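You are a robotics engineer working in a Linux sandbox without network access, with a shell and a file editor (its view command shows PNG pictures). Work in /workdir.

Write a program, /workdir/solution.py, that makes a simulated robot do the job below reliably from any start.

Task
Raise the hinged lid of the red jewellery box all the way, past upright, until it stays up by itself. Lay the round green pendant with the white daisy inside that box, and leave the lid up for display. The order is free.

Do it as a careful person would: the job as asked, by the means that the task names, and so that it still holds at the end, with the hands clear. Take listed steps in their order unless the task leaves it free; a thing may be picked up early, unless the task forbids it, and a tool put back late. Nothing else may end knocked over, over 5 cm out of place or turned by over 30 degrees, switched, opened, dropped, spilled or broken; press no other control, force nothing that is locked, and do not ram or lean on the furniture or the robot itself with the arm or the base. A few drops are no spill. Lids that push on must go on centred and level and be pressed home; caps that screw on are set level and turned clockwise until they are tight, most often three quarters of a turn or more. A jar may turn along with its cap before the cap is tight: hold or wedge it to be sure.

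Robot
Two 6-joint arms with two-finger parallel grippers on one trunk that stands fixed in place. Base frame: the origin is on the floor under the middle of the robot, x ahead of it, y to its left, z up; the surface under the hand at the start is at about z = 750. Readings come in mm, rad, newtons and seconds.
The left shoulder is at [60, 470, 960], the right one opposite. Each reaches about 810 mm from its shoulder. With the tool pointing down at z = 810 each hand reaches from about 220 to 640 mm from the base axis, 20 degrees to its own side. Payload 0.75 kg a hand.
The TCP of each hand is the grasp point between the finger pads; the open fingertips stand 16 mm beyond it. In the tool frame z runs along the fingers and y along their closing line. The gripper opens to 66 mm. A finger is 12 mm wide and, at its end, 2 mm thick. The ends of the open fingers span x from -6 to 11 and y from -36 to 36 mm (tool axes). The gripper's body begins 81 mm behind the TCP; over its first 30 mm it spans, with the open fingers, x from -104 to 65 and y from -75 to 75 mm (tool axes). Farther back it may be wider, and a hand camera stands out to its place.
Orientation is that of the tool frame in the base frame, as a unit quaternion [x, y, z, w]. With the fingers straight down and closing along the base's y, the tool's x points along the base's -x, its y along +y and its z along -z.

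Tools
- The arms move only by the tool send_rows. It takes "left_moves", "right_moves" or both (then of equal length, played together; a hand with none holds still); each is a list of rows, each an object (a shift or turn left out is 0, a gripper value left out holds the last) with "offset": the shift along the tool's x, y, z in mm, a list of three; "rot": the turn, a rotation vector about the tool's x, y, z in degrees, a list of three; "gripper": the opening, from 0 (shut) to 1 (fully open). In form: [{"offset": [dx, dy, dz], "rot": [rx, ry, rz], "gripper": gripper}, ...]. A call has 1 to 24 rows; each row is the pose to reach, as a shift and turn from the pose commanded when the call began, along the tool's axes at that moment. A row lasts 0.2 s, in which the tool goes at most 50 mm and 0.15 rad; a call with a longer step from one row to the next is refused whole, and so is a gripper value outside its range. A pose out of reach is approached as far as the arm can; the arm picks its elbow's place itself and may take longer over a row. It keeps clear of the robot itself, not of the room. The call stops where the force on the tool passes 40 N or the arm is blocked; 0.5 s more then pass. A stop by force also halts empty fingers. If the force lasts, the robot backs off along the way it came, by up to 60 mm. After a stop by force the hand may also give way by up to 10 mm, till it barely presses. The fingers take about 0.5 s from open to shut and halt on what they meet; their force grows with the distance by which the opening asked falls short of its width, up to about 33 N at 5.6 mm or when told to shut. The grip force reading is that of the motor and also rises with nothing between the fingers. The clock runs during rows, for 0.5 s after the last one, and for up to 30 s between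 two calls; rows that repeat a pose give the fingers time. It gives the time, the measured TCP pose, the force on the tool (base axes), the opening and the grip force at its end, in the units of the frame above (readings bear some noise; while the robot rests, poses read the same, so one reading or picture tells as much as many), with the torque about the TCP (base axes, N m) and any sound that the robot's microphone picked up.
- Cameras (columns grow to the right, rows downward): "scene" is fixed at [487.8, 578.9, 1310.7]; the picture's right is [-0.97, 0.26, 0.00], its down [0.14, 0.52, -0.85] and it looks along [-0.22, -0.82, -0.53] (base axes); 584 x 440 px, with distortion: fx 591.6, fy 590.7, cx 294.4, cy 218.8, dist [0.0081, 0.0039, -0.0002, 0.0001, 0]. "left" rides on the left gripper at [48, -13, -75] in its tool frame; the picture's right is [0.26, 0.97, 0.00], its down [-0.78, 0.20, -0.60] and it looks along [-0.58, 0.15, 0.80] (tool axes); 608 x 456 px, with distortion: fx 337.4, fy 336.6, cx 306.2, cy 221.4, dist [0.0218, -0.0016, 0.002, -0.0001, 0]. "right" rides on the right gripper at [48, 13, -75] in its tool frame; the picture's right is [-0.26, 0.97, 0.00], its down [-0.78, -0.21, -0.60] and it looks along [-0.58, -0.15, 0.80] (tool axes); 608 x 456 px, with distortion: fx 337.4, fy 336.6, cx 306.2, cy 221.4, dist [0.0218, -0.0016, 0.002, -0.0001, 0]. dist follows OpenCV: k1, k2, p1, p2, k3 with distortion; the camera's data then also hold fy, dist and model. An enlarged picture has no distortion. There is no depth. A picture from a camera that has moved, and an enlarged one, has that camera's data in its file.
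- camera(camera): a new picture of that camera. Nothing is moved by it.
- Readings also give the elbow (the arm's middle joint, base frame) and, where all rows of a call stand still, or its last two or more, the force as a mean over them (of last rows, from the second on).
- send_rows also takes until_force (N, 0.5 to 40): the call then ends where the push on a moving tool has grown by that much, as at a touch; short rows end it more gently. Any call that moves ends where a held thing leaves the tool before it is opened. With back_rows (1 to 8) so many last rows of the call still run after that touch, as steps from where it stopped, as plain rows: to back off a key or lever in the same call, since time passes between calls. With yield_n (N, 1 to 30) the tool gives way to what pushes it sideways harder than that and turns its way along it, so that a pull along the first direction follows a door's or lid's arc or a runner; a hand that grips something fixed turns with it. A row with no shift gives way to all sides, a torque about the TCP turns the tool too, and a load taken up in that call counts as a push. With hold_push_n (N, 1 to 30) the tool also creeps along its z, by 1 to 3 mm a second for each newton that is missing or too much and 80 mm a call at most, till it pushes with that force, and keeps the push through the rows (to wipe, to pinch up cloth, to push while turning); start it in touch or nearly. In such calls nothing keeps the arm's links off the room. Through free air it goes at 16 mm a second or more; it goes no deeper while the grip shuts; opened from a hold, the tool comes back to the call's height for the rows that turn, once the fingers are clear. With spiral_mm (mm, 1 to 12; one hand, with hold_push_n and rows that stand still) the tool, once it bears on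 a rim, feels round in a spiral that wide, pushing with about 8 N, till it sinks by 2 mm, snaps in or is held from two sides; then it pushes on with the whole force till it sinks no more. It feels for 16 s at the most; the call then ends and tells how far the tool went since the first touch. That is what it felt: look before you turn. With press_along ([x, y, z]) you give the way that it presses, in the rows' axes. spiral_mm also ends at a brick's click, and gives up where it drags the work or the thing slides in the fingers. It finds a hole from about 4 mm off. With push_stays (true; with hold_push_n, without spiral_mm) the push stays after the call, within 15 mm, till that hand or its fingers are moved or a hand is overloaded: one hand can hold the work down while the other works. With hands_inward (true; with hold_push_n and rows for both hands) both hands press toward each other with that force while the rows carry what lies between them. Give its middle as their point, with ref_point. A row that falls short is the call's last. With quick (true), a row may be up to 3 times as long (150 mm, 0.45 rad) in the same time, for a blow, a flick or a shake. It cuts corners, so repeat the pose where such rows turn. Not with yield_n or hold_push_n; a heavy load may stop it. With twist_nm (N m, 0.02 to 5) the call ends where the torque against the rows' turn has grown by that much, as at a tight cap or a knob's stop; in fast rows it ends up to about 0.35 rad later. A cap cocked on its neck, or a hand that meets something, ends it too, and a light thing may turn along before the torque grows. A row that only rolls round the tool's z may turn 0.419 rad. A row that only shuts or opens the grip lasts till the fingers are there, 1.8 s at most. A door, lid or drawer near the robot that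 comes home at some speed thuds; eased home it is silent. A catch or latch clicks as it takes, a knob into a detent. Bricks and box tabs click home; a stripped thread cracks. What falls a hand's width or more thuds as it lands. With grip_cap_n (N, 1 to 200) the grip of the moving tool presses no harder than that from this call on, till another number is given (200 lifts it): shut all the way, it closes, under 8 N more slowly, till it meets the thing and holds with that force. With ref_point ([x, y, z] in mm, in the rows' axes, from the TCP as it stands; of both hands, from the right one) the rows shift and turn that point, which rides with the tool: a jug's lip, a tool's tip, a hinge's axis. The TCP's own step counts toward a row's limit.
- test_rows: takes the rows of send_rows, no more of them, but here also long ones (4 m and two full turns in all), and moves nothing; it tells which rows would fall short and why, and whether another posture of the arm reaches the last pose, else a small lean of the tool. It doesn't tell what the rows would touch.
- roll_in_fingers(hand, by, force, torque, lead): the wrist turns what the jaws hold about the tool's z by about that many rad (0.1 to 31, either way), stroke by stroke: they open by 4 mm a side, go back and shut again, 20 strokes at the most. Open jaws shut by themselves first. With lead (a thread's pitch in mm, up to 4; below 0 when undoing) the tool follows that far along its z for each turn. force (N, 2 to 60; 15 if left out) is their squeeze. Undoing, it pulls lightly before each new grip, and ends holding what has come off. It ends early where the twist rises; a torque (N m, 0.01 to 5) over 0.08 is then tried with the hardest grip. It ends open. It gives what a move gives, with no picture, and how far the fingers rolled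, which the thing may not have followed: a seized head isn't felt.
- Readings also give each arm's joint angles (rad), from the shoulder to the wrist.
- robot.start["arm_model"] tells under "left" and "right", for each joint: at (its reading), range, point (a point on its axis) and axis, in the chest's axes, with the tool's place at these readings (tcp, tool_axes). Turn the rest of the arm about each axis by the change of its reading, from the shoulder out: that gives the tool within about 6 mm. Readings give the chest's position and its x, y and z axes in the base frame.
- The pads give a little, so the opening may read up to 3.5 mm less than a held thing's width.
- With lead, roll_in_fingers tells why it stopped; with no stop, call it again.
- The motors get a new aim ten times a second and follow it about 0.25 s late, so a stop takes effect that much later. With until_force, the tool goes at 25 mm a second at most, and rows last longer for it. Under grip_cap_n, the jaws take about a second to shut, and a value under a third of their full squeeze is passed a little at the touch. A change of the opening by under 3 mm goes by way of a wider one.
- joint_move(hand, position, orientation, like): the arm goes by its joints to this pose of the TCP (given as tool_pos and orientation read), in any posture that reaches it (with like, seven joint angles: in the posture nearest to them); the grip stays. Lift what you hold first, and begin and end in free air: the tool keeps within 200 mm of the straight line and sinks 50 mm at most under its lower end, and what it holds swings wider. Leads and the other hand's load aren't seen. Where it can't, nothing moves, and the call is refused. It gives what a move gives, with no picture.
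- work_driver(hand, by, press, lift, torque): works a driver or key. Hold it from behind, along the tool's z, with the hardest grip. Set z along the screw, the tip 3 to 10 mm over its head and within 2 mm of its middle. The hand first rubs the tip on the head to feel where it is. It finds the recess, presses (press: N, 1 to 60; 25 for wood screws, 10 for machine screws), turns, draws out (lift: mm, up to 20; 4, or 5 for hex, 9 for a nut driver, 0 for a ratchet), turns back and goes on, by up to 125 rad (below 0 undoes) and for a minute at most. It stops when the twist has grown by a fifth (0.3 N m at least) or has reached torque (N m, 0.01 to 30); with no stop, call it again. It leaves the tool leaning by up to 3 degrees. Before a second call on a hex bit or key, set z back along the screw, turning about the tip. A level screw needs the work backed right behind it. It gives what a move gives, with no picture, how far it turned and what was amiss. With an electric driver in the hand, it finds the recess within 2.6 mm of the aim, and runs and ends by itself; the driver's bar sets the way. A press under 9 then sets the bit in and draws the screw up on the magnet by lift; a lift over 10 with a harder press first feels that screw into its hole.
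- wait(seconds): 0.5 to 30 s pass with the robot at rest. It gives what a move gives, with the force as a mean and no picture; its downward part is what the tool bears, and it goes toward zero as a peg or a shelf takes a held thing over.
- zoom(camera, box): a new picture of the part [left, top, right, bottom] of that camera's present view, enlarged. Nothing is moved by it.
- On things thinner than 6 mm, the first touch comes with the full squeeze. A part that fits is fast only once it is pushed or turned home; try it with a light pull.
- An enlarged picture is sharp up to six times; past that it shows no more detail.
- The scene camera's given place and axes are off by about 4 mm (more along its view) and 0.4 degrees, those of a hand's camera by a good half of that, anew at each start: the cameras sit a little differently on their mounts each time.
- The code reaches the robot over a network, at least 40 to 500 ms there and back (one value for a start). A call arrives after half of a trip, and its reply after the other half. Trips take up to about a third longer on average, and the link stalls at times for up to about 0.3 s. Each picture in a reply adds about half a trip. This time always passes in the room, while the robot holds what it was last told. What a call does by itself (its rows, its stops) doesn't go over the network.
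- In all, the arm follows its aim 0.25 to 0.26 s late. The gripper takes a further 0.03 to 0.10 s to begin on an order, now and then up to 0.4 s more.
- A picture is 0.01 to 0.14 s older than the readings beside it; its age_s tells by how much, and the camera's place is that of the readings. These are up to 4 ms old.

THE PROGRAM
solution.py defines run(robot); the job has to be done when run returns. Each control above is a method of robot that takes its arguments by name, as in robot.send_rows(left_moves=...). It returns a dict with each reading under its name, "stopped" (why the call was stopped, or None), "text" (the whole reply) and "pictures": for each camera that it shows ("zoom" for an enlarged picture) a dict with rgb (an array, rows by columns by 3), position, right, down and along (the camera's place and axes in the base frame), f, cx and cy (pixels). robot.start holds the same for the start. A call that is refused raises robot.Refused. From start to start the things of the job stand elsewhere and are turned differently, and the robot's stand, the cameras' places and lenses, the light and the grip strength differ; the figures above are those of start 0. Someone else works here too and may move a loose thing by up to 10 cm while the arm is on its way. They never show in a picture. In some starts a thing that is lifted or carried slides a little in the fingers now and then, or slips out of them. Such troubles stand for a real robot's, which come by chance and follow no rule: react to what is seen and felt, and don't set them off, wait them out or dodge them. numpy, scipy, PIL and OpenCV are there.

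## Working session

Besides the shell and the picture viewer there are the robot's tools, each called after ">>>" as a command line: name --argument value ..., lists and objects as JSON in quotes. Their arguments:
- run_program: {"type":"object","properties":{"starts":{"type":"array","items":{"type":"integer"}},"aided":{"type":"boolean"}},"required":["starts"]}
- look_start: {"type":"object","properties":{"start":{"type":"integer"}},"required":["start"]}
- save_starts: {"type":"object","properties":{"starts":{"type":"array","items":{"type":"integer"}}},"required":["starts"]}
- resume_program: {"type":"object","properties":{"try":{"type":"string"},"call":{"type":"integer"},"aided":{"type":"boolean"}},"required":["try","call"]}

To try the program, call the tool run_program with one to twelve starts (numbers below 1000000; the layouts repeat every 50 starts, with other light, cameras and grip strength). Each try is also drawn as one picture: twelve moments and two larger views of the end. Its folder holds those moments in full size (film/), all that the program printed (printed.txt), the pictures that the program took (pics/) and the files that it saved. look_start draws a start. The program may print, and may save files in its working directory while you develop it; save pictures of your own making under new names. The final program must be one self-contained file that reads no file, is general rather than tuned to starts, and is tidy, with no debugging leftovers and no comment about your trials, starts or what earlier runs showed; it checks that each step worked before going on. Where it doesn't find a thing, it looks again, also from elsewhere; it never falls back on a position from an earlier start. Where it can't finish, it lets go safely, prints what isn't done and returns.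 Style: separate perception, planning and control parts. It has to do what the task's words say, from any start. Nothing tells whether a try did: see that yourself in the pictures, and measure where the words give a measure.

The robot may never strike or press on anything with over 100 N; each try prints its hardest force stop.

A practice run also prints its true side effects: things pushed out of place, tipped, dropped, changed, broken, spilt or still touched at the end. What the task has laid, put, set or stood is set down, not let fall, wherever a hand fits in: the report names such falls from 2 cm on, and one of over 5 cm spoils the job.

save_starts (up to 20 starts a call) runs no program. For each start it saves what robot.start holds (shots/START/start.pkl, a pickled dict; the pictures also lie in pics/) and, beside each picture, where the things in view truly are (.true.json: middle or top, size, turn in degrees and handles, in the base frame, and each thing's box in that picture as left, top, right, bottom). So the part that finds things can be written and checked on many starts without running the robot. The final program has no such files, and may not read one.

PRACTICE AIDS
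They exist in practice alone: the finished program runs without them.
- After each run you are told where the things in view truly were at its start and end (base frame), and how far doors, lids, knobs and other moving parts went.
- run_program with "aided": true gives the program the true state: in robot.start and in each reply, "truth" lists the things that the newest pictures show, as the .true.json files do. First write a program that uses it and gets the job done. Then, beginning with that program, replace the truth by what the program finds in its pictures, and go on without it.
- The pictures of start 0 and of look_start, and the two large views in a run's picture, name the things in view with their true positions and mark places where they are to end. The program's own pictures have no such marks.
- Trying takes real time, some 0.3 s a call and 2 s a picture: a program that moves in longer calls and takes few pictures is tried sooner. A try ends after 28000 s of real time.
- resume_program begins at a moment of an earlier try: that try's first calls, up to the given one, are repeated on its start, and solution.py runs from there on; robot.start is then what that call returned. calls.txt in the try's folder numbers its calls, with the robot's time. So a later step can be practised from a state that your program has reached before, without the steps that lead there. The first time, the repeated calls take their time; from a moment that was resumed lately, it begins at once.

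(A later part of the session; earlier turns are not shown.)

```bash
cd /workdir && cat src/b_see.py
```

```text
# --------------------------------------------------------------------------
# Perception
# --------------------------------------------------------------------------

class View:
    """A picture with its camera model; the camera frame is right, down, along."""

    def __init__(self, picture):
        self.rgb = cv2.GaussianBlur(np.asarray(picture["rgb"], np.float32), (0, 0), 0.8)
        axes = np.column_stack([picture[name] for name in ("right", "down", "along")])
        self.pose = pose(Rotation.from_matrix(axes).as_matrix(), picture["position"])
        self.f = picture["f"]
        self.matrix = np.array([[self.f, 0, picture["cx"]],
                                [0, picture.get("fy", self.f), picture["cy"]],
                                [0, 0, 1.0]])
        self.distortion = np.array(picture.get("dist", np.zeros(5)), float)
        self.hidden = np.zeros(self.rgb.shape[:2], bool)

    def rays(self, pixels):
        """Unit rays through pixels, in the camera frame."""
        pixels = np.asarray(pixels, float).reshape(-1, 1, 2)
        if not len(pixels):
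            return np.zeros((0, 3))
        flat = cv2.undistortPoints(pixels, self.matrix, self.distortion).reshape(-1, 2)
        return unit(np.column_stack([flat, np.ones(len(flat))]))

    def pixels(self, points, camera=None):
        """Pixels of points, given in the same frame as the camera's pose."""
        seen = apply(inverse(self.pose if camera is None else camera), points).reshape(-1, 3)
        seen[:, 2] = np.maximum(seen[:, 2], 1.0)
        return cv2.projectPoints(seen, np.zeros(3), np.zeros(3), self.matrix,
                                 self.distortion)[0].reshape(-1, 2)

    def region(self, points, camera=None, grow=0):
        """Mask of the pixels that the hull of these points covers."""
        mask = np.zeros(self.hidden.shape, np.uint8)
        hull = cv2.convexHull(np.rint(self.pixels(points, camera).clip(-9e3, 9e3)).astype(np.int32))
        cv2.fillConvexPoly(mask, hull, 1)
        return grown(mask, grow)


def on_level(camera, rays, height):
    """Where camera rays meet a level plane."""
    directions = rays @ camera[:3, :3].T
    reach = (height - camera[2, 3]) / np.minimum(directions[:, 2:], -1e-3)
    return camera[:3, 3] + reach * directions


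def grown(mask, pixels):
    disc = cv2.getStructuringElement(cv2.MORPH_ELLIPSE, (2 * pixels + 1,) * 2)
    return cv2.dilate(mask.astype(np.uint8), disc) > 0


def blobs(mask, least_area):
    """Connected parts of a mask, the largest first."""
    count, labels, stats, _ = cv2.connectedComponentsWithStats(mask.astype(np.uint8))
    order = sorted(range(1, count), key=lambda i: -stats[i, cv2.CC_STAT_AREA])
    return [labels == i for i in order if stats[i, cv2.CC_STAT_AREA] >= least_area]


def crimson(view):
    """Mask of the box's colour, and a channel in which its edges stand out."""
    r, g, b = view.rgb.transpose(2, 0, 1)
    channel = r + b - 2 * g
    mask = (channel > 5 + 0.08 * (r + g + b)) & (g - b < 0.2 * (r - g)) & (r - b > 0.1 * (r - g))
    return mask & ~view.hidden, channel


def brass(view):
    r, g, b = view.rgb.transpose(2, 0, 1)
    channel = g - b
    mask = (channel > np.minimum(6 + 0.27 * g, 45)) & (np.abs(r - g) < 0.8 * channel)
    return mask & ~view.hidden, channel


def green(view):
    r, g, b = view.rgb.transpose(2, 0, 1)
    channel = g - (r + b) / 2
    mask = (channel > 5 + 0.1 * g) & (g - r > 0.08 * g) & (g - b > 0.08 * g)
    return mask & ~view.hidden, channel


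def profiles(image, points, normals, steps):
    """The image sampled along each point's normal."""
    where = (points[:, None] + normals[:, None] * steps[:, None]).astype(np.float32)
    return cv2.remap(image, where[..., 0], where[..., 1], cv2.INTER_LINEAR,
                     borderMode=cv2.BORDER_REPLICATE)


def steepest(points, normals, steps, slope):
    """The points moved along their normals to where the slope peaks."""
    weight = np.maximum(slope, 0) ** 4 + 1e-12
    return points + normals * ((weight * steps).sum(1) / weight.sum(1))[:, None]


def outline(view, mask, channel, skip=None, count=300):
    """Rays to the sharp, unhidden parts of a mask's outer edge."""
    blocked = grown(view.hidden, 3) if skip is None else grown(view.hidden, 3) | skip
    blocked[:4] = blocked[-4:] = blocked[:, :4] = blocked[:, -4:] = True
    steps = np.arange(-4, 4.1, 0.5)
    found = [np.zeros((0, 2))]
    for contour in cv2.findContours(mask.astype(np.uint8), cv2.RETR_EXTERNAL,
                                    cv2.CHAIN_APPROX_NONE)[0]:
        points = contour[:, 0]
        if len(points) < 20:
            continue
        along = np.roll(points, -4, 0) - np.roll(points, 4, 0)
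        normals = unit(np.column_stack([-along[:, 1], along[:, 0]]))
        values = profiles(channel, points, normals, steps)
        slope = -np.gradient(values, 0.5, axis=1)
        sharp = slope.max(1) > np.maximum(2.5, 0.1 * values.max(1))
        keep = sharp & ~blocked[points[:, 1], points[:, 0]]
        found.append(steepest(points, normals, steps, slope)[keep])
    found = np.vstack(found)
    return view.rays(found[::max(1, len(found) // count)])


def outside_block(block, to_camera, rays, radius):
    """The angle by which each ray passes outside a block with rounded edges."""
    points = apply(to_camera, corners(block, radius))
    flat = points[:, :2] / np.maximum(points[:, 2:], 1.0)
    starts = points[cv2.convexHull(flat.astype(np.float32), returnPoints=False).ravel()]
    ends = np.roll(starts, -1, 0)
    along = unit(ends - starts)
    foot = starts - along * (starts * along).sum(1, keepdims=True)
    planes = unit(np.cross(ends, starts)) - radius * foot / (foot ** 2).sum(1, keepdims=True)
    return (rays @ planes.T).max(1)


def softened(errors, scale):
    """Residuals whose squares follow a Cauchy loss."""
    return np.sign(errors) * scale * np.sqrt(np.log1p((errors / scale) ** 2))


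class BoxOutline:
    """The edges of the box and of its tab in one picture."""

    def __init__(self, view, blob):
        self.view = view
        self.brass, self.brass_channel = brass(view)
        self.edge = outline(view, blob, crimson(view)[1], skip=grown(self.brass, 4))
        self.tab_edge = np.zeros((0, 3))

    def find_tab(self, camera, box, angle):
        """Adopts the brass patch that lies where this pose puts the tab."""
        self.tab_edge = np.zeros((0, 3))
        expected = self.view.region(apply(box @ lid_pose(angle), corners(TAB, -3)), camera)
        for patch in blobs(self.brass, 0.1 * expected.sum() + 10):
            if (patch & expected).sum() > 0.6 * patch.sum():
                self.tab_edge = outline(self.view, patch, self.brass_channel, count=60)
                return

    def errors(self, camera, box, angle):
        """How far, in pixels, each edge point lies from the model's outline."""
        body = inverse(camera) @ box
        lid = body @ lid_pose(angle)
        red = np.minimum(outside_block(BODY, body, self.edge, EDGE_RADIUS),
                         outside_block(LID, lid, self.edge, EDGE_RADIUS))
        return self.view.f * np.r_[red, outside_block(TAB, lid, self.tab_edge, 0.8)]


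def finger_edges(view, mount):
    """Tool-frame points on the open fingers' outline, their pixels and normals."""
    points, pixels, normals = [], [], []
    for side in (-1, 1):
        for start, end, count in (((-2.3, 33.5, 14), (-17.4, 37.5, -29), 25),
                                  ((6.3, 33.3, 16), (-0.1, 33.3, 16), 10),
                                  ((14.2, 46.7, -12), (8.7, 36.3, 14), 25)):
            points.append(np.linspace(start, end, count) * [1, side, 1])
            pixels.append(view.pixels(points[-1], mount))
            along = unit(pixels[-1][-1] - pixels[-1][0])
            normals.append(np.tile([-side * along[1], side * along[0]], (count, 1)))
    return np.vstack(points), np.vstack(pixels), np.vstack(normals)


def finger_hull(gap, side):
    """Corners of one finger in the tool frame."""
    shape = np.array([[-1.6, 0, 16], [8.3, 0, 16], [-1.6, 2.4, 16], [8.3, 2.4, 16],
                      [-25, 6.4, -49], [32, 6.4, -49], [-16, 28, -49], [22.5, 28, -49]])
    return (shape + [0, gap / 2, 0]) * [1, side, 1]


def measure_mount(view, nominal):
    """A hand camera's pose in the tool frame, from the outline of the open
    fingers, and how well that outline showed (0 to 1)."""
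    image = cv2.GaussianBlur(np.log(view.rgb + 20), (0, 0), 1.2)
    slope_x, slope_y = cv2.Sobel(image, -1, 1, 0) / 8, cv2.Sobel(image, -1, 0, 1) / 8
    points, pixels, normals = finger_edges(view, nominal)
    seen = apply(inverse(nominal), points)
    shifts = np.mgrid[-7:7.1:0.5, -7:7.1:0.5, -13.5:14:1.5].reshape(3, -1).T
    moved = seen - shifts[:, None]
    where = pixels + view.f * (moved[..., :2] / moved[..., 2:] - seen[:, :2] / seen[:, 2:])
    where = np.rint(where).astype(int).clip(0, np.array(image.shape[1::-1]) - 1)
    u, v = where[..., 0], where[..., 1]
    slope = (slope_x[v, u] * normals[:, :1] + slope_y[v, u] * normals[:, 1:]).max(2)
    scores = np.tanh(slope / 0.06).mean(1)

    def mount(change):
        return nominal @ pose(turn(change[3:]), change[:3])

    def residuals(change, edge, across):
        errors = ((finger_edges(view, mount(change))[1] - edge) * across).sum(1)
        return np.r_[softened(errors, 0.7), change / [3, 3, 6, 0.15, 0.15, 0.3]]

    change = np.r_[shifts[scores.argmax()], 0, 0, 0]
    for width in (4, 2.5):
        _, pixels, normals = finger_edges(view, mount(change))
        steps = np.arange(-width, width + 0.1, 0.5)
        values = profiles(np.sqrt(view.rgb + 10), pixels, normals, steps)
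        edge = steepest(pixels, normals, steps, np.linalg.norm(np.gradient(values, axis=1), axis=2))
        change = least_squares(residuals, change, args=(edge, normals)).x
    return mount(change), scores.max()
```

```bash
cd /workdir && cat src/b2_find.py src/c_kin.py
```

```text
BoxSight = namedtuple("BoxSight", "pose angle agreement")


def box_region(view, camera, box, angle, grow=0):
    return (view.region(apply(box, corners(BODY)), camera, grow)
            | view.region(apply(box @ lid_pose(angle), corners(LID)), camera, grow))


def fit_box(view, camera, blob):
    """The box that best explains a crimson patch, seen from a known pose, or None."""
    seen = BoxOutline(view, blob)
    ray = view.rays(np.mean(np.nonzero(blob), axis=1)[::-1])
    per_mm = view.f / np.linalg.norm(on_level(camera, ray, TABLE_Z + 30)[0] - camera[:3, 3])
    if len(seen.edge) < 60 or not 4000 < blob.sum() / per_mm ** 2 < 80000:
        return None

    def residuals(x, scale):
        errors = seen.errors(camera, box_pose(*x[:4]), x[4]) / per_mm
        beyond = x[4] - np.clip(x[4], 0, LID_STOP)
        return np.r_[softened(errors, scale), (x[3] - TABLE_Z) / 2, 10 * beyond]

    best = None
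    for angle, middle in ((0, [0, 0, 25]), (100, [30, 0, 45])):
        x, y, _ = on_level(camera, ray, TABLE_Z + middle[2])[0] - middle
        for yaw in (0, -35, 35):
            fit = least_squares(residuals, [x, y, yaw, TABLE_Z, angle], args=(5,), max_nfev=30).x
            seen.find_tab(camera, box_pose(*fit[:4]), fit[4])
            fit = least_squares(residuals, fit, args=(1.5,), max_nfev=30).x
            box = box_pose(*fit[:4])
            region = box_region(view, camera, box, fit[4]) & ~view.hidden
            close = np.abs(seen.errors(camera, box, fit[4])) < max(1.5 * per_mm, 1.5)
            agreement = close.mean() * (region & blob).sum() / (region | blob).sum()
            if agreement > (0.5 if best is None else best.agreement):
                foot = on_level(camera, unit(apply(inverse(camera), [box[:3, 3]])), TABLE_Z)[0]
                best = BoxSight(pose(box[:3, :3], foot), fit[4], agreement)
    return best


def find_box(view, camera):
    """The box, shut or open, anywhere in a picture; or None."""
    mask = crimson(view)[0]
    sights = [fit_box(view, camera, blob & mask) for blob in blobs(grown(mask, 2), 400)[:3]]
    return max(filter(None, sights), key=lambda sight: sight.agreement, default=None)


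class PendantOutline:
    """The rim of the pendant's painted face in one picture."""

    def __init__(self, view, face, middle):
        self.view = view
        self.middle = middle
        self.edge = outline(view, face, green(view)[1])

    def errors(self, camera, middle):
        """How far, in pixels, each rim point lies from a level disc at middle."""
        spots = on_level(camera, self.edge, middle[2])
        off = np.linalg.norm(spots - middle, axis=1) - PENDANT_RADIUS
        return off * self.view.f / np.linalg.norm(middle - camera[:3, 3])


def find_pendant(view, camera, height):
    """The green disc with the white daisy, with its face at about this height."""
    mask = green(view)[0]
    best, best_error = None, 0.3
    for blob in blobs(~grown(~grown(mask, 2), 2), 25):
        hull = cv2.convexHull(np.column_stack(np.nonzero(blob)[::-1]))
        face = cv2.fillConvexPoly(np.zeros(blob.shape, np.uint8), hull, 1) > 0
        spots = on_level(camera, view.rays(hull), height)[:, :2].astype(np.float32)
        middle, radius = cv2.minEnclosingCircle(spots)
        roundness = cv2.contourArea(spots) / (np.pi * radius ** 2 + 1e-6)
        darkest = view.rgb.min(2)
        white = (darkest > 0.7 * view.rgb.max(2)) & (darkest > 1.2 * np.median(darkest[blob & mask]))
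        error = abs(radius / PENDANT_RADIUS - 1)
        if error < best_error and roundness > 0.55 and 0.15 < white[face].mean() < 0.65:
            best, best_error = PendantOutline(view, face, np.r_[middle, height]), error
    return best


class HandEye:
    """Learns from one hand's pictures where that hand truly is.

    The state holds the offsets of the six joint readings (degrees), the box's
    x, y and yaw, and the table's height. What these leave unexplained in the
    newest picture is kept as a small local correction.
    """

    LOCAL_SPREAD = np.array([0.8, 0.8, 1.0, 0.25, 0.25, 0.25])

    def __init__(self, kinematics, mount):
        self.kinematics = kinematics
        self.mount = mount
        self.state = np.r_[np.zeros(9), TABLE_Z]
        self.covariance = np.diag([1.2, 0.5, 0.7, 2.5, 1.8, 2.5, 7, 7, 0.7, 3]) ** 2
        self.local = np.zeros(6)

    @property
    def box(self):
        return box_pose(*self.state[6:])

    @property
    def table(self):
        return self.state[9]

    def expect_box(self, box, spread=(7, 7, 0.7)):
        """Forgets where the box was, and takes this pose as a first guess."""
        self.state[6:9] = *box[:2, 3], yaw_of(box)
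        self.covariance[6:9] = self.covariance[:, 6:9] = 0
        self.covariance[6:9, 6:9] = np.diag(spread) ** 2

    def tool(self, joints):
        return nudged(self.kinematics.forward(joints + np.radians(self.state[:6])), self.local)

    def camera(self, joints):
        return self.tool(joints) @ self.mount

    def joints_for(self, tool, seed):
        """The joint readings at which the hand truly has this pose, or None."""
        offsets = np.radians(self.state[:6])
        joints = self.kinematics.solve(nudged(tool, -self.local), seed + offsets)
        return None if joints is None else joints - offsets

    def _unpack(self, x, joints):
        state = self.state + np.linalg.cholesky(self.covariance) @ x[:10]
        tool = self.kinematics.forward(joints + np.radians(state[:6]))
        return nudged(tool, x[10:16] * self.LOCAL_SPREAD) @ self.mount, state, x[16:]

    def _fit(self, x, joints, errors, scale):
        """One robust fit. Each unknown in x counts in its own standard deviations."""
        def residuals(x):
            pixels = softened(errors(*self._unpack(x, joints)), scale)
            return np.r_[pixels * 7 / np.sqrt(len(pixels) * scale), x]

        return least_squares(residuals, x, method="lm", max_nfev=600)

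    def _adopt(self, fit, joints):
        root = np.linalg.cholesky(self.covariance)
        self.state = self._unpack(fit.x, joints)[1]
        self.local = fit.x[10:16] * self.LOCAL_SPREAD
        self.covariance = root @ inverse(fit.jac.T @ fit.jac)[:10, :10] @ root.T
        self.covariance += np.diag([0.05] * 6 + [1, 1, 0.3, 0.1]) ** 2

    def see_box(self, view, joints, angle, angle_spread):
        """Fits the box, with its lid near this angle. None if the picture disagrees."""
        expected = box_region(view, self.camera(joints), self.box, angle, 15)
        parts = [blob for blob in blobs(crimson(view)[0], 0.01 * expected.sum() + 50)
                 if (blob & expected).sum() > 0.4 * blob.sum()]
        if not parts:
            return None
        seen = BoxOutline(view, np.any(parts, axis=0))
        if len(seen.edge) < 100:
            return None

        def model(camera, state, extra):
            return camera, box_pose(*state[6:]), angle + angle_spread * extra[0]

        def errors(*unknowns):
            return seen.errors(*model(*unknowns))

        x = np.zeros(17)
        for scale in (12, 3):
            x = self._fit(x, joints, errors, scale).x
        seen.find_tab(*model(*self._unpack(x, joints)))
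        fit = self._fit(x, joints, errors, 1)
        camera, box, lid = model(*self._unpack(fit.x, joints))
        agreement = np.mean(np.abs(seen.errors(camera, box, lid)) < 2)
        trace("box", agreement, np.linalg.norm(fit.x), lid, len(seen.tab_edge), self._unpack(fit.x, joints)[1], fit.x[10:16] * self.LOCAL_SPREAD)
        if agreement < 0.6 or np.linalg.norm(fit.x) > 6 or np.linalg.norm(fit.x[6:9]) > 3:
            return None
        self._adopt(fit, joints)
        return BoxSight(box, lid, agreement)

    def see_pendant(self, view, joints, level=0.0):
        """The middle of the pendant's face as it lies at this level above the table."""
        top = level + PENDANT_THICKNESS
        seen = find_pendant(view, self.camera(joints), self.table + top)
        if seen is None or len(seen.edge) < 60:
            return None

        def model(camera, state, extra):
            return camera, np.r_[seen.middle[:2] + 40 * extra, state[9] + top]

        def errors(*unknowns):
            return seen.errors(*model(*unknowns))

        fit = self._fit(self._fit(np.zeros(18), joints, errors, 4).x, joints, errors, 1)
        camera, middle = model(*self._unpack(fit.x, joints))
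        agreement = np.mean(np.abs(seen.errors(camera, middle)) < 2)
        trace("pendant", agreement, np.linalg.norm(fit.x), middle, self._unpack(fit.x, joints)[1], fit.x[10:16] * self.LOCAL_SPREAD)
        if agreement < 0.6 or np.linalg.norm(fit.x) > 7:
            return None
        self._adopt(fit, joints)
        return middle


# --------------------------------------------------------------------------
# Planning
# --------------------------------------------------------------------------

def hand_pose(point, yaw, lean, grip=FINGERTIP):
    """The tool's pose with its grip point at a place. The fingers point down
    and lean towards the heading yaw; their closing line is level."""
    rotation = turn([0, 0, yaw]) @ turn([0, 180 - lean, 0])
    return pose(rotation, point - rotation @ grip)


class Kinematics:
    """One arm's six moving joints."""

    JOINTS = [0, 1, 3, 4, 5, 6]

    def __init__(self, start, hand):
        model = start["arm_model"][hand]
        chest = pose(np.transpose(start["chest axes"]), start["chest position"])
        self.rest = np.array(model["at"])[self.JOINTS]
        self.limits = np.array(model["range"])[self.JOINTS]
        self.points = apply(chest, model["point"])[self.JOINTS]
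        self.axes = unit(np.array(model["axis"])[self.JOINTS] @ chest[:3, :3].T)
        tool = chest @ pose(np.transpose(model["tool_axes"]), model["tcp"])
        self.tool = pose(Rotation.from_matrix(tool[:3, :3]).as_matrix(), tool[:3, 3])
        self.shoulder = self.points[1]
        self.wrist_in_tool = apply(inverse(self.tool), self.points[4])

    def chain(self, joints):
        """The tool's pose, and each joint's axis and place."""
        link, axes, places = np.eye(4), [], []
        for axis, point, angle in zip(self.axes, self.points, joints - self.rest):
            axes.append(link[:3, :3] @ axis)
            places.append(apply(link, point))
            rotation = cv2.Rodrigues(axis * angle)[0]
            link = link @ pose(rotation, point - rotation @ point)
        return link @ self.tool, np.array(axes), np.array(places)

    def forward(self, joints):
        return self.chain(joints)[0]

    def solve(self, goal, seed=None):
        """The joint angles near the seed that reach a pose, or None."""
        joints = np.array(self.rest if seed is None else seed, float)
        for _ in range(40):
            tool, axes, places = self.chain(joints)
            error = difference(goal, tool)
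            if np.abs(error).max() < 0.01:
                inside = (joints > self.limits[:, 0] + 0.1) & (joints < self.limits[:, 1] - 0.1)
                return joints if inside.all() else None
            jacobian = np.vstack([np.cross(axes, tool[:3, 3] - places).T, np.degrees(axes).T])
            step = np.linalg.solve(jacobian.T @ jacobian + np.eye(6), jacobian.T @ error)
            joints += step * min(1.0, 0.3 / np.abs(step).max())
        return None

    def stretch(self, tool):
        """The distance from shoulder to wrist with the tool at this pose."""
        return np.linalg.norm(apply(tool, self.wrist_in_tool) - self.shoulder)
```

```bash
cd /workdir && cat src/d_plan.py src/e_arm.py
```

```text
MAX_STRETCH = 578.0
CARRY_HEIGHT = RIM_HEIGHT + 7
RELEASE_GAP = 2 * PENDANT_RADIUS + 4
PLACING_LEANS = (20, 25)
PINCH = FINGERTIP - [0, 0, 4]
PINCH_SPOT = np.array([-59.0, 0.0, 37.5])

Grasp = namedtuple("Grasp", "yaw lean clearance")
Placing = namedtuple("Placing", "yaw lean clearance spot")


def rim_pose(foot, yaw, lean):
    """The tool's pose around the pendant whose underside is centred on foot.
    A leaning hand takes the rim nearer to the lower corner of its fingertips."""
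    aside = min(0.15 * lean, 3.0)
    lift = (FINGERTIP_HALF_WIDTH - aside) * np.sin(np.radians(lean))
    return hand_pose(np.add(foot, [0, 0, lift]), yaw, lean, FINGERTIP + [aside, 0, 0])


def hand_points(gap):
    """Points that stand for the hand's bulk, in the tool frame."""
    parts = [finger_hull(gap, -1), finger_hull(gap, 1),
             corners(((-18, -75, -100), (20, 75, -70))),
             corners(((-108, -24, -135), (-58, 24, -91))),
             corners(((38, -26, -100), (66, 26, -70)))]
    first, second = np.triu_indices(8, 1)
    return np.vstack([np.linspace(part[first], part[second], 9).reshape(-1, 3) for part in parts])


def distance_to_block(points, block):
    beyond = np.maximum(np.subtract(block[0], points), np.subtract(points, block[1]))
    return np.linalg.norm(np.maximum(beyond, 0), axis=-1)


def clearance(points, lid_angle):
    """The least distance of points (box frame) from the open box's walls and
    lid. The lid is given a wider berth."""
    inside = np.maximum((INSIDE_HALF - np.abs(points[:, :2])).min(1), 0)
    walls = np.hypot(distance_to_block(points, BODY), inside)
    on_lid = apply(inverse(lid_pose(lid_angle)), points)
    lid = np.minimum(distance_to_block(on_lid, LID), distance_to_block(on_lid, TAB))
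    return min(walls.min(), lid.min() / 2)


def heading(kinematics, point):
    """The direction from the shoulder to a point."""
    x, y = point[:2] - kinematics.shoulder[:2]
    return np.degrees(np.arctan2(y, x))


def comfortable(kinematics, tool):
    """Whether the arm reaches a pose with elbow and wrist both bent."""
    if kinematics.stretch(tool) > MAX_STRETCH:
        return False
    joints = kinematics.solve(tool)
    return joints is not None and joints[4] > 0.2


def plan_grasp(kinematics, foot, lean, box, lid_angle):
    """The roomiest way to take the pendant from the table, or None."""
    points = hand_points(FULL_GAP)
    options = []
    for swing in range(-90, 91, 10):
        yaw = heading(kinematics, foot) + swing
        tool = rim_pose(foot, yaw, lean)
        room = clearance(apply(inverse(box) @ tool, points), lid_angle)
        options.append((min(room, 15) - 0.02 * abs(swing), Grasp(yaw, lean, room)))
    for _, grasp in sorted(options, reverse=True):
        if grasp.clearance > 2 and comfortable(kinematics, rim_pose(foot, grasp.yaw, lean)):
            return grasp
    return None


def plan_placing(kinematics, lean, box, lid_angle):
    """The roomiest way to set the pendant on the box's floor (box frame), or None."""
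    points = hand_points(RELEASE_GAP)
    straight = heading(kinematics, box[:3, 3]) - yaw_of(box)
    options = []
    for yaw in np.arange(0, 91, 10) * (1 if straight > 0 else -1):
        for x, y in np.mgrid[-8:9:2, -8:9:4].reshape(2, -1).T:
            spot = (x, y, FLOOR_HEIGHT)
            tool = rim_pose(spot, yaw, lean)
            if kinematics.stretch(box @ tool) <= MAX_STRETCH:
                room = clearance(apply(tool, points), lid_angle)
                options.append((room - 0.01 * abs(yaw - straight), Placing(yaw, lean, room, spot)))
    for _, placing in sorted(options, reverse=True):
        if comfortable(kinematics, box @ rim_pose(placing.spot, placing.yaw, lean)):
            return placing
    return None


def tab_pose(box, angle, lean, spot=PINCH_SPOT):
    """The tool's pose while it pinches the tab with the lid at this angle."""
    return box @ hand_pose(apply(lid_pose(angle), spot), 0, lean, PINCH)


def plan_swing(kinematics, box):
    """The least lean with which a hand can follow the tab all the way, or None."""
    for lean in range(25, 51, 5):
        if all(comfortable(kinematics, tab_pose(box, angle, lean))
               for angle in (0, 50, LID_STOP + 5)):
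            return lean
    return None


def backed_off(tool, back, up):
    """The pose drawn back against its heading and raised."""
    forward = unit(np.cross(tool[:3, 1], [0, 0, 1]))
    return shifted(tool, [0, 0, up] - back * forward)


def plan_delivery(kinematics, foot, box, lid_angle):
    """A grasp and a placing by which one hand brings the pendant into the box, or None."""
    for lean in PLACING_LEANS:
        grasp = plan_grasp(kinematics, foot, lean, box, lid_angle)
        placing = grasp and plan_placing(kinematics, lean, box, lid_angle)
        if placing and placing.clearance > 3:
            return grasp, placing
    return None


def plan_route(start, goal, box, lid_angle):
    """Poses that lead from start to goal, over the box and its lid if need be."""
    points = hand_points(FULL_GAP)

    def room(tool):
        return clearance(apply(inverse(box) @ tool, points), lid_angle)

    needed = min(12, 0.8 * room(start), 0.8 * room(goal))
    for height in TABLE_Z + np.array([0, 90, 130, 190]):
        route = [shifted(tool, [0, 0, max(height - tool[2, 3], 0)]) for tool in (start, goal)]
        change = difference(route[1], route[0])
        if all(room(nudged(route[0], share * change)) >= needed for share in np.linspace(0, 1, 30)):
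            break
    return route + [goal]


# --------------------------------------------------------------------------
# Control
# --------------------------------------------------------------------------

def joint_lag(joints, direction):
    """How far each soft joint rests from its command, by gravity and friction,
    after moving in a direction (-1 to 1)."""
    shoulder = np.degrees(joints[1])
    sag = np.array([0, 0.75 + 0.02 * shoulder, 0.4, 0, 0.1, 0])
    friction = np.array([0.15, 0.88 + 0.007 * shoulder, 0.4, 0.15, 0.22, 0.15])
    return np.radians(sag - friction * direction)


class Arm:
    """Moves one hand to true poses and takes its pictures."""

    ROW_TIME = 0.2
    MAX_ROWS = 24

    def __init__(self, robot, hand):
        self.robot, self.hand = robot, hand
        self.kinematics = Kinematics(robot.start, hand)
        self.read(robot.start)
        self.home = self.kinematics.forward(self.joints)
        view = View(robot.start["pictures"][hand])
        self.nominal_mount = inverse(self.home) @ view.pose
        mount, self.mount_score = measure_mount(view, self.nominal_mount)
        self.eye = HandEye(self.kinematics, mount)
        self.command = self.joints.copy()
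        self.command_known = False

    def read(self, reply):
        self.joints = np.array(reply[f"{self.hand}_joint angles"])[Kinematics.JOINTS]
        self.gap = reply[f"{self.hand}_finger_gap"]
        self.stopped = reply["stopped"]
        self.reply = reply  #DEV

    @property
    def tool(self):
        return self.eye.tool(self.joints)

    @property
    def tip(self):
        return apply(self.tool, FINGERTIP)

    def look(self):
        """A new picture from this hand, with the fingers marked as hidden."""
        view = View(self.robot.camera(camera=self.hand)["pictures"][self.hand])
        joints = self.kinematics.solve(view.pose @ inverse(self.nominal_mount), self.joints)
        if joints is not None:
            self.joints = joints
        if self.mount_score < 0.8 and self.gap > FULL_GAP - 0.5:
            mount, score = measure_mount(view, self.nominal_mount)
            if score > self.mount_score:
                self.eye.mount, self.mount_score = mount, score
        for side in (-1, 1):
            view.hidden |= view.region(finger_hull(self.gap, side), self.eye.mount, 3)
        keep(self, view)
        return view

    def solve(self, tool, seed):
        joints = self.eye.joints_for(tool, seed)
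        if joints is None:
            raise Failure(f"the {self.hand} hand cannot reach {np.round(tool[:3, 3])}")
        return joints

    def jump(self, tool):
        """Goes through free air by the robot's own joint move."""
        goal = self.solve(tool, self.kinematics.rest)
        command = goal - joint_lag(goal, np.clip((goal - self.joints) / 0.01, -1, 1))
        aim = self.kinematics.forward(command)
        self.read(self.robot.joint_move(
            hand=self.hand, position=aim[:3, 3].tolist(),
            orientation=Rotation.from_matrix(aim[:3, :3]).as_quat().tolist(),
            like=np.insert(command, 2, 0).tolist()))
        self.note_command(command, absolute=True)
        trace("jump", self.hand, self.tip, difference(tool, self.tool), self.stopped)

    def note_command(self, command, absolute=False):
        """Rows count from the last command, which a stop leaves uncertain."""
        self.command = self.joints.copy() if self.stopped else command
        self.command_known = not self.stopped and (absolute or self.command_known)

    def send(self, commands, gap=None, **options):
        """Plays joint commands, one a row. False if the robot stopped them."""
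        for first in range(0, len(commands), self.MAX_ROWS):
            batch = commands[first:first + self.MAX_ROWS]
            origin = inverse(self.kinematics.forward(self.command))
            rows = []
            for command in batch:
                step = origin @ self.kinematics.forward(command)
                rows.append({"offset": step[:3, 3].tolist(),
                             "rot": turn_vector(step[:3, :3]).tolist()})
                if gap is not None:
                    rows[-1]["gripper"] = float(np.clip(gap / FULL_GAP, 0, 1))
            self.read(self.robot.send_rows(**{f"{self.hand}_moves": rows}, **options))
            self.note_command(batch[-1])
            if self.stopped:
                return False
        return True

    def follow(self, poses, speed, gap=None):
        """Goes along straight lines through true poses, at a speed in mm/s."""
        joints, last = self.joints, self.tool
        lag = self.joints - self.command
        commands = []
        for goal in poses:
            change = difference(goal, last)
            rows = max(np.linalg.norm(change[:3]) / (speed * self.ROW_TIME),
                       np.linalg.norm(change[3:]) / 5, 1)
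            for share in np.linspace(0, 1, int(np.ceil(rows)) + 1)[1:]:
                target = self.solve(nudged(last, share * change), joints)
                lag = np.clip(lag - 12 * (target - joints),
                              joint_lag(target, 1), joint_lag(target, -1))
                commands += self.steps(commands[-1] if commands else self.command, target - lag)
                joints = target
            last = goal
        done = self.send(commands, gap)
        trace("follow", self.hand, self.tip, difference(last, self.tool), self.gap, self.reply[self.hand + "_contact_force"], self.stopped)
        return done

    def steps(self, start, end):
        """Joint commands from start to end, none too long for one row."""
        change = difference(self.kinematics.forward(end), self.kinematics.forward(start))
        count = int(max(np.linalg.norm(change[:3]) / 45, np.linalg.norm(change[3:]) / 7.5)) + 1
        return list(np.linspace(start, end, count + 1)[1:])

    def settle(self, goal, tolerance=1.2):
        """Nudges the joints that friction has left short of a true pose."""
        for _ in range(5):
            if np.linalg.norm(apply(goal, FINGERTIP) - self.tip) < tolerance:
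                break
            target = self.solve(goal, self.joints)
            error = target - self.joints
            lag = self.joints - self.command
            lag = np.where(error > 0, np.minimum(lag, joint_lag(target, 1)),
                           np.maximum(lag, joint_lag(target, -1)))
            command = np.where(np.abs(error) > 0.0013, target - lag, self.command)
            if not self.send(self.steps(self.command, command)):
                break
            trace("settle", self.hand, self.tip, difference(goal, self.tool))
        return np.linalg.norm(apply(goal, FINGERTIP) - self.tip)

    def set_gap(self, gap, force=200, rows=3):
        self.send([self.command] * rows, gap, grip_cap_n=force)
        trace("gap", self.hand, self.tip, self.gap, self.reply[self.hand + "_grasp_force"], self.stopped)
```

```bash
cd /workdir && cat src/f_job.py; cat dev/pl.py
```

```text
class Job:
    """The steps of the task, and what is known so far about the two things."""

    def __init__(self, robot):
        self.robot = robot
        self.arms = {hand: Arm(robot, hand) for hand in SIDE}
        self.scene = View(robot.start["pictures"]["scene"])
        self.active = None
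        self.box = None
        self.lid_angle = 0.0
        self.pendant = None

    def Z(self, X, w=70):
        c=self.scene.pixels(X)[0]; c=np.clip(c,[w,w*.75],[583-w,439-w*.75]); self.robot.zoom(camera='scene',box=[int(c[0]-w),int(c[1]-w*.75),int(c[0]+w),int(c[1]+w*.75)])

    def use(self, arm):
        if self.active is arm:
            return
        for other in self.arms.values():
            if other is not arm:
                self.park(other)
        arm.eye.expect_box(self.box)
        self.active = arm

    def park(self, arm):
        side = SIDE[arm.hand]
        self.travel(arm, hand_pose(np.array([280, side * 350, 950]), -side * 30, 5))

    def travel(self, arm, goal):
        if not arm.command_known:
            arm.jump(shifted(arm.tool, [0, 0, 5]))
        if not arm.follow(plan_route(arm.tool, goal, self.box, self.lid_angle), 150, gap=FULL_GAP):
            raise Failure("stopped on the way")

    def look_at_box(self, arm, angle_spread, view=None):
        view = view or arm.look()
        sight = arm.eye.see_box(view, arm.joints, self.lid_angle, angle_spread)
        if sight is None:
            arm.eye.expect_box(arm.eye.box, (25, 25, 10))
            sight = arm.eye.see_box(view, arm.joints, self.lid_angle, angle_spread)
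        if sight is None:
            raise Failure("the box is not where it was")
        self.box, self.lid_angle = sight.pose, sight.angle
        return view

    def raise_lid(self):
        leans = {arm: plan_swing(arm.kinematics, self.box) for arm in self.arms.values()}
        arm = min((arm for arm in leans if leans[arm]), key=leans.get)
        lean = leans[arm]
        trace('lean', lean)
        self.use(arm)
        self.travel(arm, backed_off(tab_pose(self.box, 0, 8), 30, 85))
        self.look_at_box(arm, 0.3)
        self.travel(arm, backed_off(tab_pose(self.box, 0, 30), 22, 22))
        self.look_at_box(arm, 0.3)
        arm.follow([backed_off(tab_pose(self.box, 0, 30), 1.5, 0)], 30, gap=44)
        self.look_at_box(arm, 0.3)
        arm.settle(tab_pose(self.box, 0, 30))
        arm.set_gap(0, 2.5, 8)
        spot = apply(inverse(self.box) @ arm.tool, PINCH)
        angles = np.arange(3, LID_STOP + 4, 3)
        arm.follow([tab_pose(self.box, a, np.interp(a, [0, 70, 105], [30, max(45, lean), lean]), spot) for a in angles], 50)
        arm.look()
        arm.set_gap(44)
        self.Z(self.box[:3, 3] + [0, 0, 70], 100)
        arm.follow([backed_off(arm.tool, 40, 15)], 60)
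        arm.eye.expect_box(self.box, (10, 10, 4))
        self.lid_angle = 102
        self.travel(arm, backed_off(tab_pose(self.box, 0, 20), 40, 70))
        self.look_at_box(arm, 6)

    def pick(self, arm, lean):
        self.use(arm)
        grasp = plan_grasp(arm.kinematics, self.pendant, lean, self.box, self.lid_angle)
        trace('grasp', *grasp)

        def goal():
            return rim_pose(self.pendant, grasp.yaw, lean)

        def look():
            middle = arm.eye.see_pendant(arm.look(), arm.joints)
            if middle is None:
                raise Failure("the pendant is not where it was")
            self.pendant = middle - [0, 0, PENDANT_THICKNESS]

        self.travel(arm, backed_off(goal(), 30 + 1.5 * lean, 65))
        look()
        self.travel(arm, backed_off(goal(), 5, 18))
        look()
        arm.follow([backed_off(goal(), 0, 4)], 25)
        look()
        arm.settle(backed_off(goal(), 0, 3.5))
        arm.follow([backed_off(goal(), 0, -3)], 15)
        look()
        arm.set_gap(0, 20, 6)
        arm.look()
        self.Z(self.pendant, 45)
        arm.follow([backed_off(goal(), 0, CARRY_HEIGHT)], 40)
        arm.look()
        if abs(arm.gap - 47) > 4:
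            raise Failure("the pendant is not in the fingers")

    def place(self, arm, placing):
        def goal():
            return self.box @ rim_pose(placing.spot, placing.yaw, placing.lean)

        up = CARRY_HEIGHT - FLOOR_HEIGHT
        arm.follow([backed_off(goal(), 110, up)], 80)
        self.look_at_box(arm, 1)
        arm.follow([backed_off(goal(), 0, up)], 60)
        arm.settle(backed_off(goal(), 0, up), 2)
        arm.look()
        arm.follow([backed_off(goal(), 0, -3)], 25)
        arm.look()
        self.Z(self.box[:3, 3] + [0, 0, 70], 100)
        arm.set_gap(RELEASE_GAP)
        arm.follow([backed_off(goal(), 10, 45)], 30)
        self.travel(arm, backed_off(goal(), 70, 90))
        view = self.look_at_box(arm, 3)
        arm.eye.see_pendant(view, arm.joints, FLOOR_HEIGHT)

    def do(self):
        self.box = find_box(self.scene, self.scene.pose).pose
        self.pendant = find_pendant(self.scene, self.scene.pose, TABLE_Z + 3).middle - [0, 0, 3]
        self.raise_lid()
        for arm in self.arms.values():
            plan = plan_delivery(arm.kinematics, self.pendant, self.box, self.lid_angle)
            if plan:
                grasp, placing = plan
                trace(arm.hand, *placing)
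                self.use(arm)
                self.travel(arm, backed_off(self.box @ rim_pose(placing.spot, placing.yaw, placing.lean), 120, 90))
                self.look_at_box(arm, 1)
                self.pick(arm, grasp.lean)
                self.place(arm, placing)
                return


def run(robot):
    job = Job(robot)
    try:
        job.do()
    except Failure as problem:
        print(problem)
        robot.camera(camera='scene')
import pickle,sys,json,time
exec(''.join(open('src/'+f).read() for f in['a_head.py','b_see.py','b2_find.py','c_kin.py','d_plan.py']))
S={}
for s in range(40):
    T={t['name']:t for c in('left','right','scene') for t in json.load(open(f'shots/{s}/pics/000_{c}.true.json'))['things']}
    S.setdefault(tuple(T['red jewellery box']['centre'][:2]),[]).append((s,T['daisy pendant']['centre'][:2]))
st=pickle.load(open(f'shots/0/start.pkl','rb'));K={h:Kinematics(st,h) for h in SIDE}
S[(490,20)]=[];S[(440,-30)]=[];S[(490,120)]=[]
for B,L in S.items():
    box=box_pose(*B,0);print(B)
    for h in K:
        o=[]
        for lean in(10,15,20,25,30,35):
            p=plan_placing(K[h],lean,box,104);o.append('-' if p is None else '%d:%.1f(%d,%d)'%(p.yaw,p.clearance,*p.spot[:2]))
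        print('  ',h[0],*o,'| pick',*['%d:%s'%(s,next((l for l in(10,15,20,25,30,35) if plan_grasp(K[h],np.r_[P,750],l,box,104)),'-')) for s,P in L])
```

View /workdir/runs/007_start8/film.png

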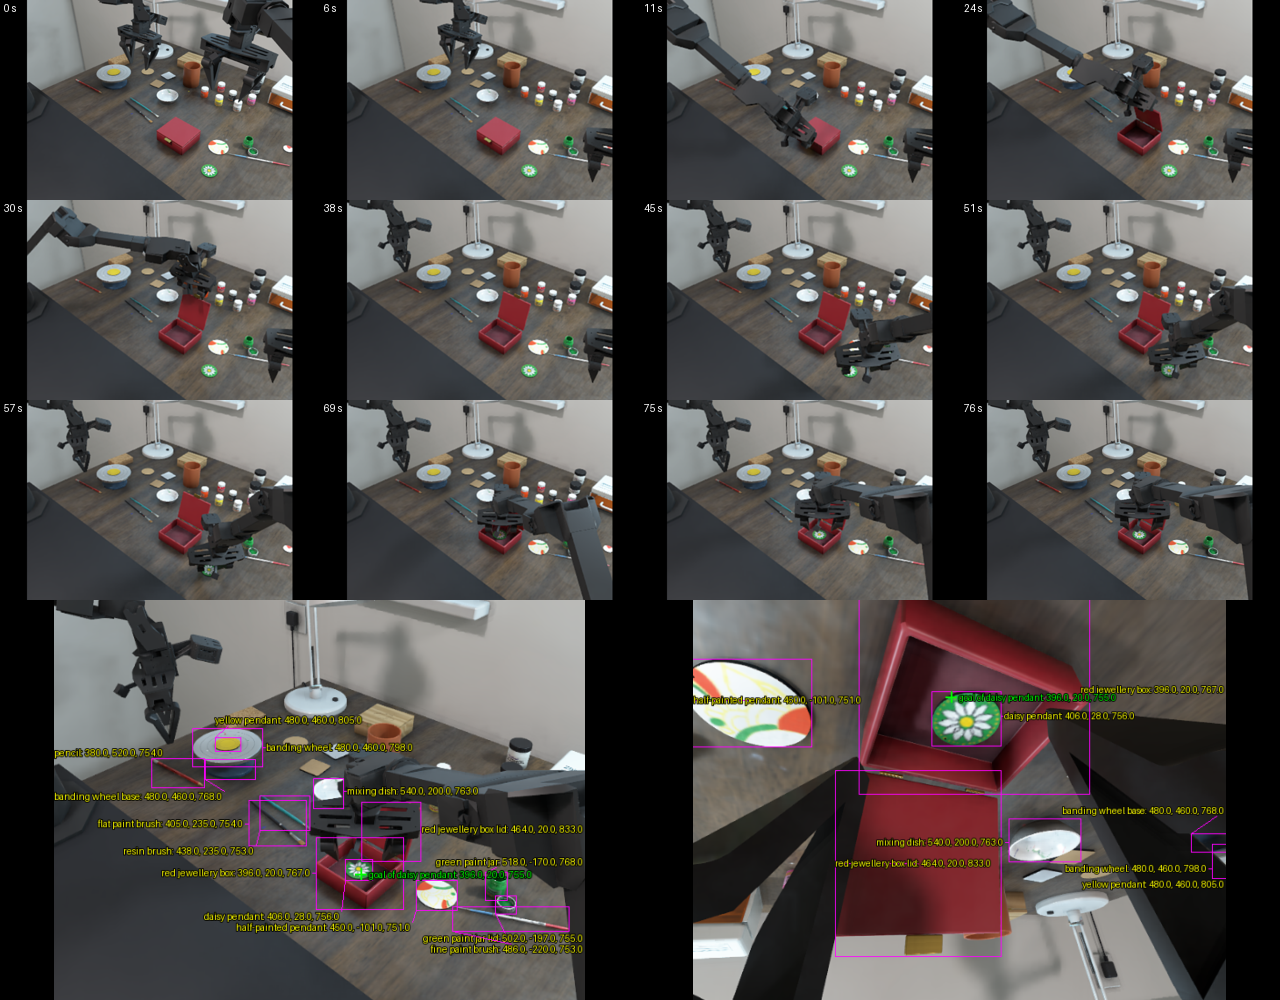

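```bash
cd /workdir && cat runs/007_start8/trace.txt; cat runs/007_start8/calls.txt | cut -c1-200 | head -80; ls runs/007_start8 runs/007_start8/pics
```

```text
lean 25
jump right [312.4 -159.8 1065.3] [0.2 -0.1 0.8 -0.1 0.0 -0.0] 
follow right [279.7 -347.4 950.9] [0.3 -2.6 -0.9 -0.0 -0.0 0.1] 66.10 [10.3 7.5 3.0] 
jump left [374.2 179.3 983.5] [0.0 0.2 2.3 0.0 -0.1 0.1] 
follow left [295.1 21.2 869.7] [1.5 0.7 -1.1 0.2 0.1 -0.1] 66.10 [-6.4 15.9 0.1] 
look 0 left 8.60
box 0.99 1.05 0.05 112 [-0.2 -0.0 0.1 1.5 0.2 1.3 387.3 18.6 0.3 750.0] [-0.0 0.0 0.0 -0.0 0.0 0.0]
follow left [307.7 16.7 806.2] [0.5 1.4 -0.2 0.2 -0.3 -0.0] 66.10 [2.0 -3.3 5.2] 
look 1 left 11.40
box 1.00 1.09 0.26 78 [-0.4 -0.0 0.2 1.6 0.0 0.9 388.8 18.0 0.2 749.3] [-0.2 0.2 -0.0 0.0 0.0 0.0]
follow left [330.5 17.4 782.4] [-0.3 0.4 0.9 0.2 -0.2 -0.1] 44.10 [-5.9 15.0 4.7] 
look 2 left 14.00
box 0.99 0.68 0.21 67 [-0.4 -0.0 0.3 1.7 -0.0 0.8 388.6 18.3 0.2 748.9] [0.0 -0.0 0.0 0.0 0.1 -0.0]
gap left [332.4 15.7 782.6] 24.00 4.80 
follow left [477.6 15.5 882.2] [0.6 0.7 -0.1 0.2 0.0 0.0] 24.10 [-17.1 22.5 -2.5] 
look 3 left 27.30
gap left [477.3 16.0 882.7] 44.10 0.10 
follow left [437.9 16.5 895.8] [-0.6 -0.6 1.9 -0.0 -0.2 -0.2] 44.10 [15.2 -24.0 -0.5] 
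follow left [289.1 17.0 851.8] [1.9 1.0 0.8 0.1 -0.2 -0.1] 66.00 [6.1 -19.7 -3.6] 
look 4 left 34.10
box 1.00 1.07 105.39 88 [-0.3 -0.0 0.3 1.8 0.1 0.8 393.2 16.4 0.3 748.8] [-0.0 0.0 -0.2 0.0 0.1 0.0]
right 40 20 6.34 [8.0 8.0 5.0]
follow left [280.7 348.7 950.3] [-0.7 1.3 -0.3 -0.1 -0.1 -0.2] 66.00 [10.4 -7.8 1.1] 
follow right [311.9 -49.2 845.6] [-0.1 -2.2 -0.1 -0.1 -0.2 0.1] 66.10 [-4.3 -10.0 3.0] 
look 5 right 42.00
box 1.00 1.45 105.24 88 [-0.8 0.0 0.2 2.2 0.9 0.5 391.5 20.8 0.2 749.8] [0.0 -0.1 0.0 0.0 0.0 0.0]
grasp 49.96 20 43.25
follow right [306.4 -176.7 817.9] [0.2 0.2 -1.1 -0.2 0.2 0.2] 66.10 [8.2 11.7 -5.8] 
look 6 right 44.80
pendant 1.00 0.25 [341.3 -133.1 752.8] [-0.7 0.0 0.2 2.2 1.0 0.6 391.3 20.5 0.2 749.8] [0.0 0.0 -0.1 -0.0 0.0 0.0]
follow right [337.8 -134.2 768.1] [2.2 -0.6 1.4 0.0 0.0 -0.2] 66.10 [-6.6 -10.1 6.6] 
look 7 right 47.10
pendant 1.00 0.30 [341.7 -132.6 752.6] [-0.8 -0.0 0.2 2.2 1.0 0.5 391.3 20.2 0.2 749.6] [-0.0 0.0 0.1 -0.0 -0.0 0.0]
follow right [343.7 -129.3 755.4] [-0.1 -1.1 -0.1 -0.3 0.2 0.0] 66.10 [-9.3 -9.2 6.1] 
look 8 right 49.20
pendant 1.00 0.42 [342.0 -132.8 752.5] [-0.8 -0.0 0.2 2.2 1.1 0.5 391.4 19.9 0.2 749.5] [-0.0 0.0 0.2 -0.0 -0.0 -0.0]
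settle right [344.8 -129.9 754.4] [-1.0 -0.7 0.3 -0.1 0.0 -0.1]
settle right [344.8 -131.3 754.0] [-1.0 0.5 0.6 0.3 -0.0 0.0]
settle right [344.1 -130.3 755.5] [-0.3 -0.3 -0.8 -0.2 0.0 0.3]
follow right [342.9 -131.7 751.2] [0.9 1.0 -3.0 -0.1 -0.1 0.3] 66.10 [-16.2 -18.9 14.3] 
look 9 right 54.20
pendant 1.00 0.23 [342.2 -132.8 752.4] [-0.8 -0.1 0.2 2.2 1.1 0.4 391.4 19.7 0.2 749.4] [0.0 0.0 0.1 -0.0 -0.0 0.0]
gap right [345.8 -128.9 751.2] 46.90 18.10 
look 10 right 57.30
follow right [344.2 -130.1 791.8] [-0.2 -0.5 0.3 -0.2 -0.2 0.2] 46.90 [-2.1 -1.3 -10.8] 
look 11 right 60.10
follow right [316.7 -41.4 793.2] [0.9 1.1 -0.7 -0.1 0.1 -0.2] 46.90 [-6.0 -14.7 2.6] 
look 12 right 62.50
box 0.98 0.50 105.13 0 [-0.8 -0.1 0.2 2.2 1.1 0.6 391.5 20.4 0.2 749.5] [-0.0 -0.1 0.2 0.1 0.0 -0.0]
follow right [401.7 30.8 793.5] [-0.1 -0.5 -1.3 -0.4 0.0 -0.1] 46.90 [-13.5 -19.5 1.7] 
look 13 right 66.10
follow right [401.9 29.3 755.9] [-0.2 0.9 -2.7 0.2 -0.0 -0.1] 46.90 [-12.0 -18.8 7.9] 
look 14 right 69.00
gap right [404.0 29.7 756.2] 52.20 0.20 
follow right [393.7 24.4 800.7] [0.2 -0.5 0.4 -0.2 -0.2 0.1] 52.00 [12.5 19.4 -7.5] 
follow right [346.2 -12.8 843.3] [2.0 -2.1 2.8 -0.2 -0.0 0.2] 66.00 [10.4 19.4 -2.9] 
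look 15 right 75.50
box 1.00 0.92 105.17 112 [-0.8 -0.1 0.2 2.4 1.0 0.3 390.9 21.2 0.1 749.5] [0.2 -0.2 -0.0 0.0 0.0 -0.0]
pendant 1.00 0.99 [398.6 27.8 757.3] [-0.9 -0.0 0.3 2.4 1.0 0.2 390.9 20.9 0.2 749.3] [0.0 0.0 -0.6 -0.1 0.1 0.0]
1 2.0 s joint_move
2 4.8 s send_rows
3 5.8 s joint_move
4 8.6 s send_rows
5 8.8 s camera
6 11.4 s send_rows
7 11.6 s camera
8 14.0 s send_rows
9 14.3 s camera
10 18.5 s send_rows
11 24.1 s send_rows
12 27.3 s send_rows
13 27.6 s camera
14 29.7 s send_rows
15 29.9 s zoom
16 31.7 s send_rows
17 34.1 s send_rows
18 34.4 s camera
19 38.5 s send_rows
20 42.0 s send_rows
21 42.2 s camera
22 44.8 s send_rows
23 45.0 s camera
24 47.1 s send_rows
25 47.4 s camera
26 49.2 s send_rows
27 49.5 s camera
28 50.7 s send_rows
29 51.8 s send_rows
30 52.8 s send_rows
31 54.2 s send_rows
32 54.5 s camera
33 57.3 s send_rows
34 57.6 s camera
35 58.0 s zoom
36 60.1 s send_rows
37 60.3 s camera
38 62.5 s send_rows
39 62.7 s camera
40 66.1 s send_rows
41 66.3 s camera
42 69.0 s send_rows
43 69.3 s camera
44 69.6 s zoom
45 71.3 s send_rows
46 73.7 s send_rows
47 75.5 s send_rows
48 75.7 s camera
runs/007_start8:
calls.txt
film
film.png
look00.pkl
look01.pkl
look02.pkl
look03.pkl
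look04.pkl
look05.pkl
look06.pkl
look07.pkl
look08.pkl
look09.pkl
look10.pkl
look11.pkl
look12.pkl
look13.pkl
look14.pkl
look15.pkl
pics
printed.txt
solution.py
trace.txt

runs/007_start8/pics:
000_left.json
000_left.png
000_right.json
000_right.png
000_scene.json
000_scene.png
006_left.json
006_left.png
009_left.json
009_left.png
011_left.json
011_left.png
017_left.json
017_left.png
020_zoom.json
020_zoom.png
023_left.json
023_left.png
027_right.json
027_right.png
030_right.json
030_right.png
032_right.json
032_right.png
034_right.json
034_right.png
040_right.json
040_right.png
043_right.json
043_right.png
044_zoom.json
044_zoom.png
046_right.json
046_right.png
049_right.json
049_right.png
051_right.json
051_right.png
054_right.json
054_right.png
055_zoom.json
055_zoom.png
060_right.json
060_right.png
```

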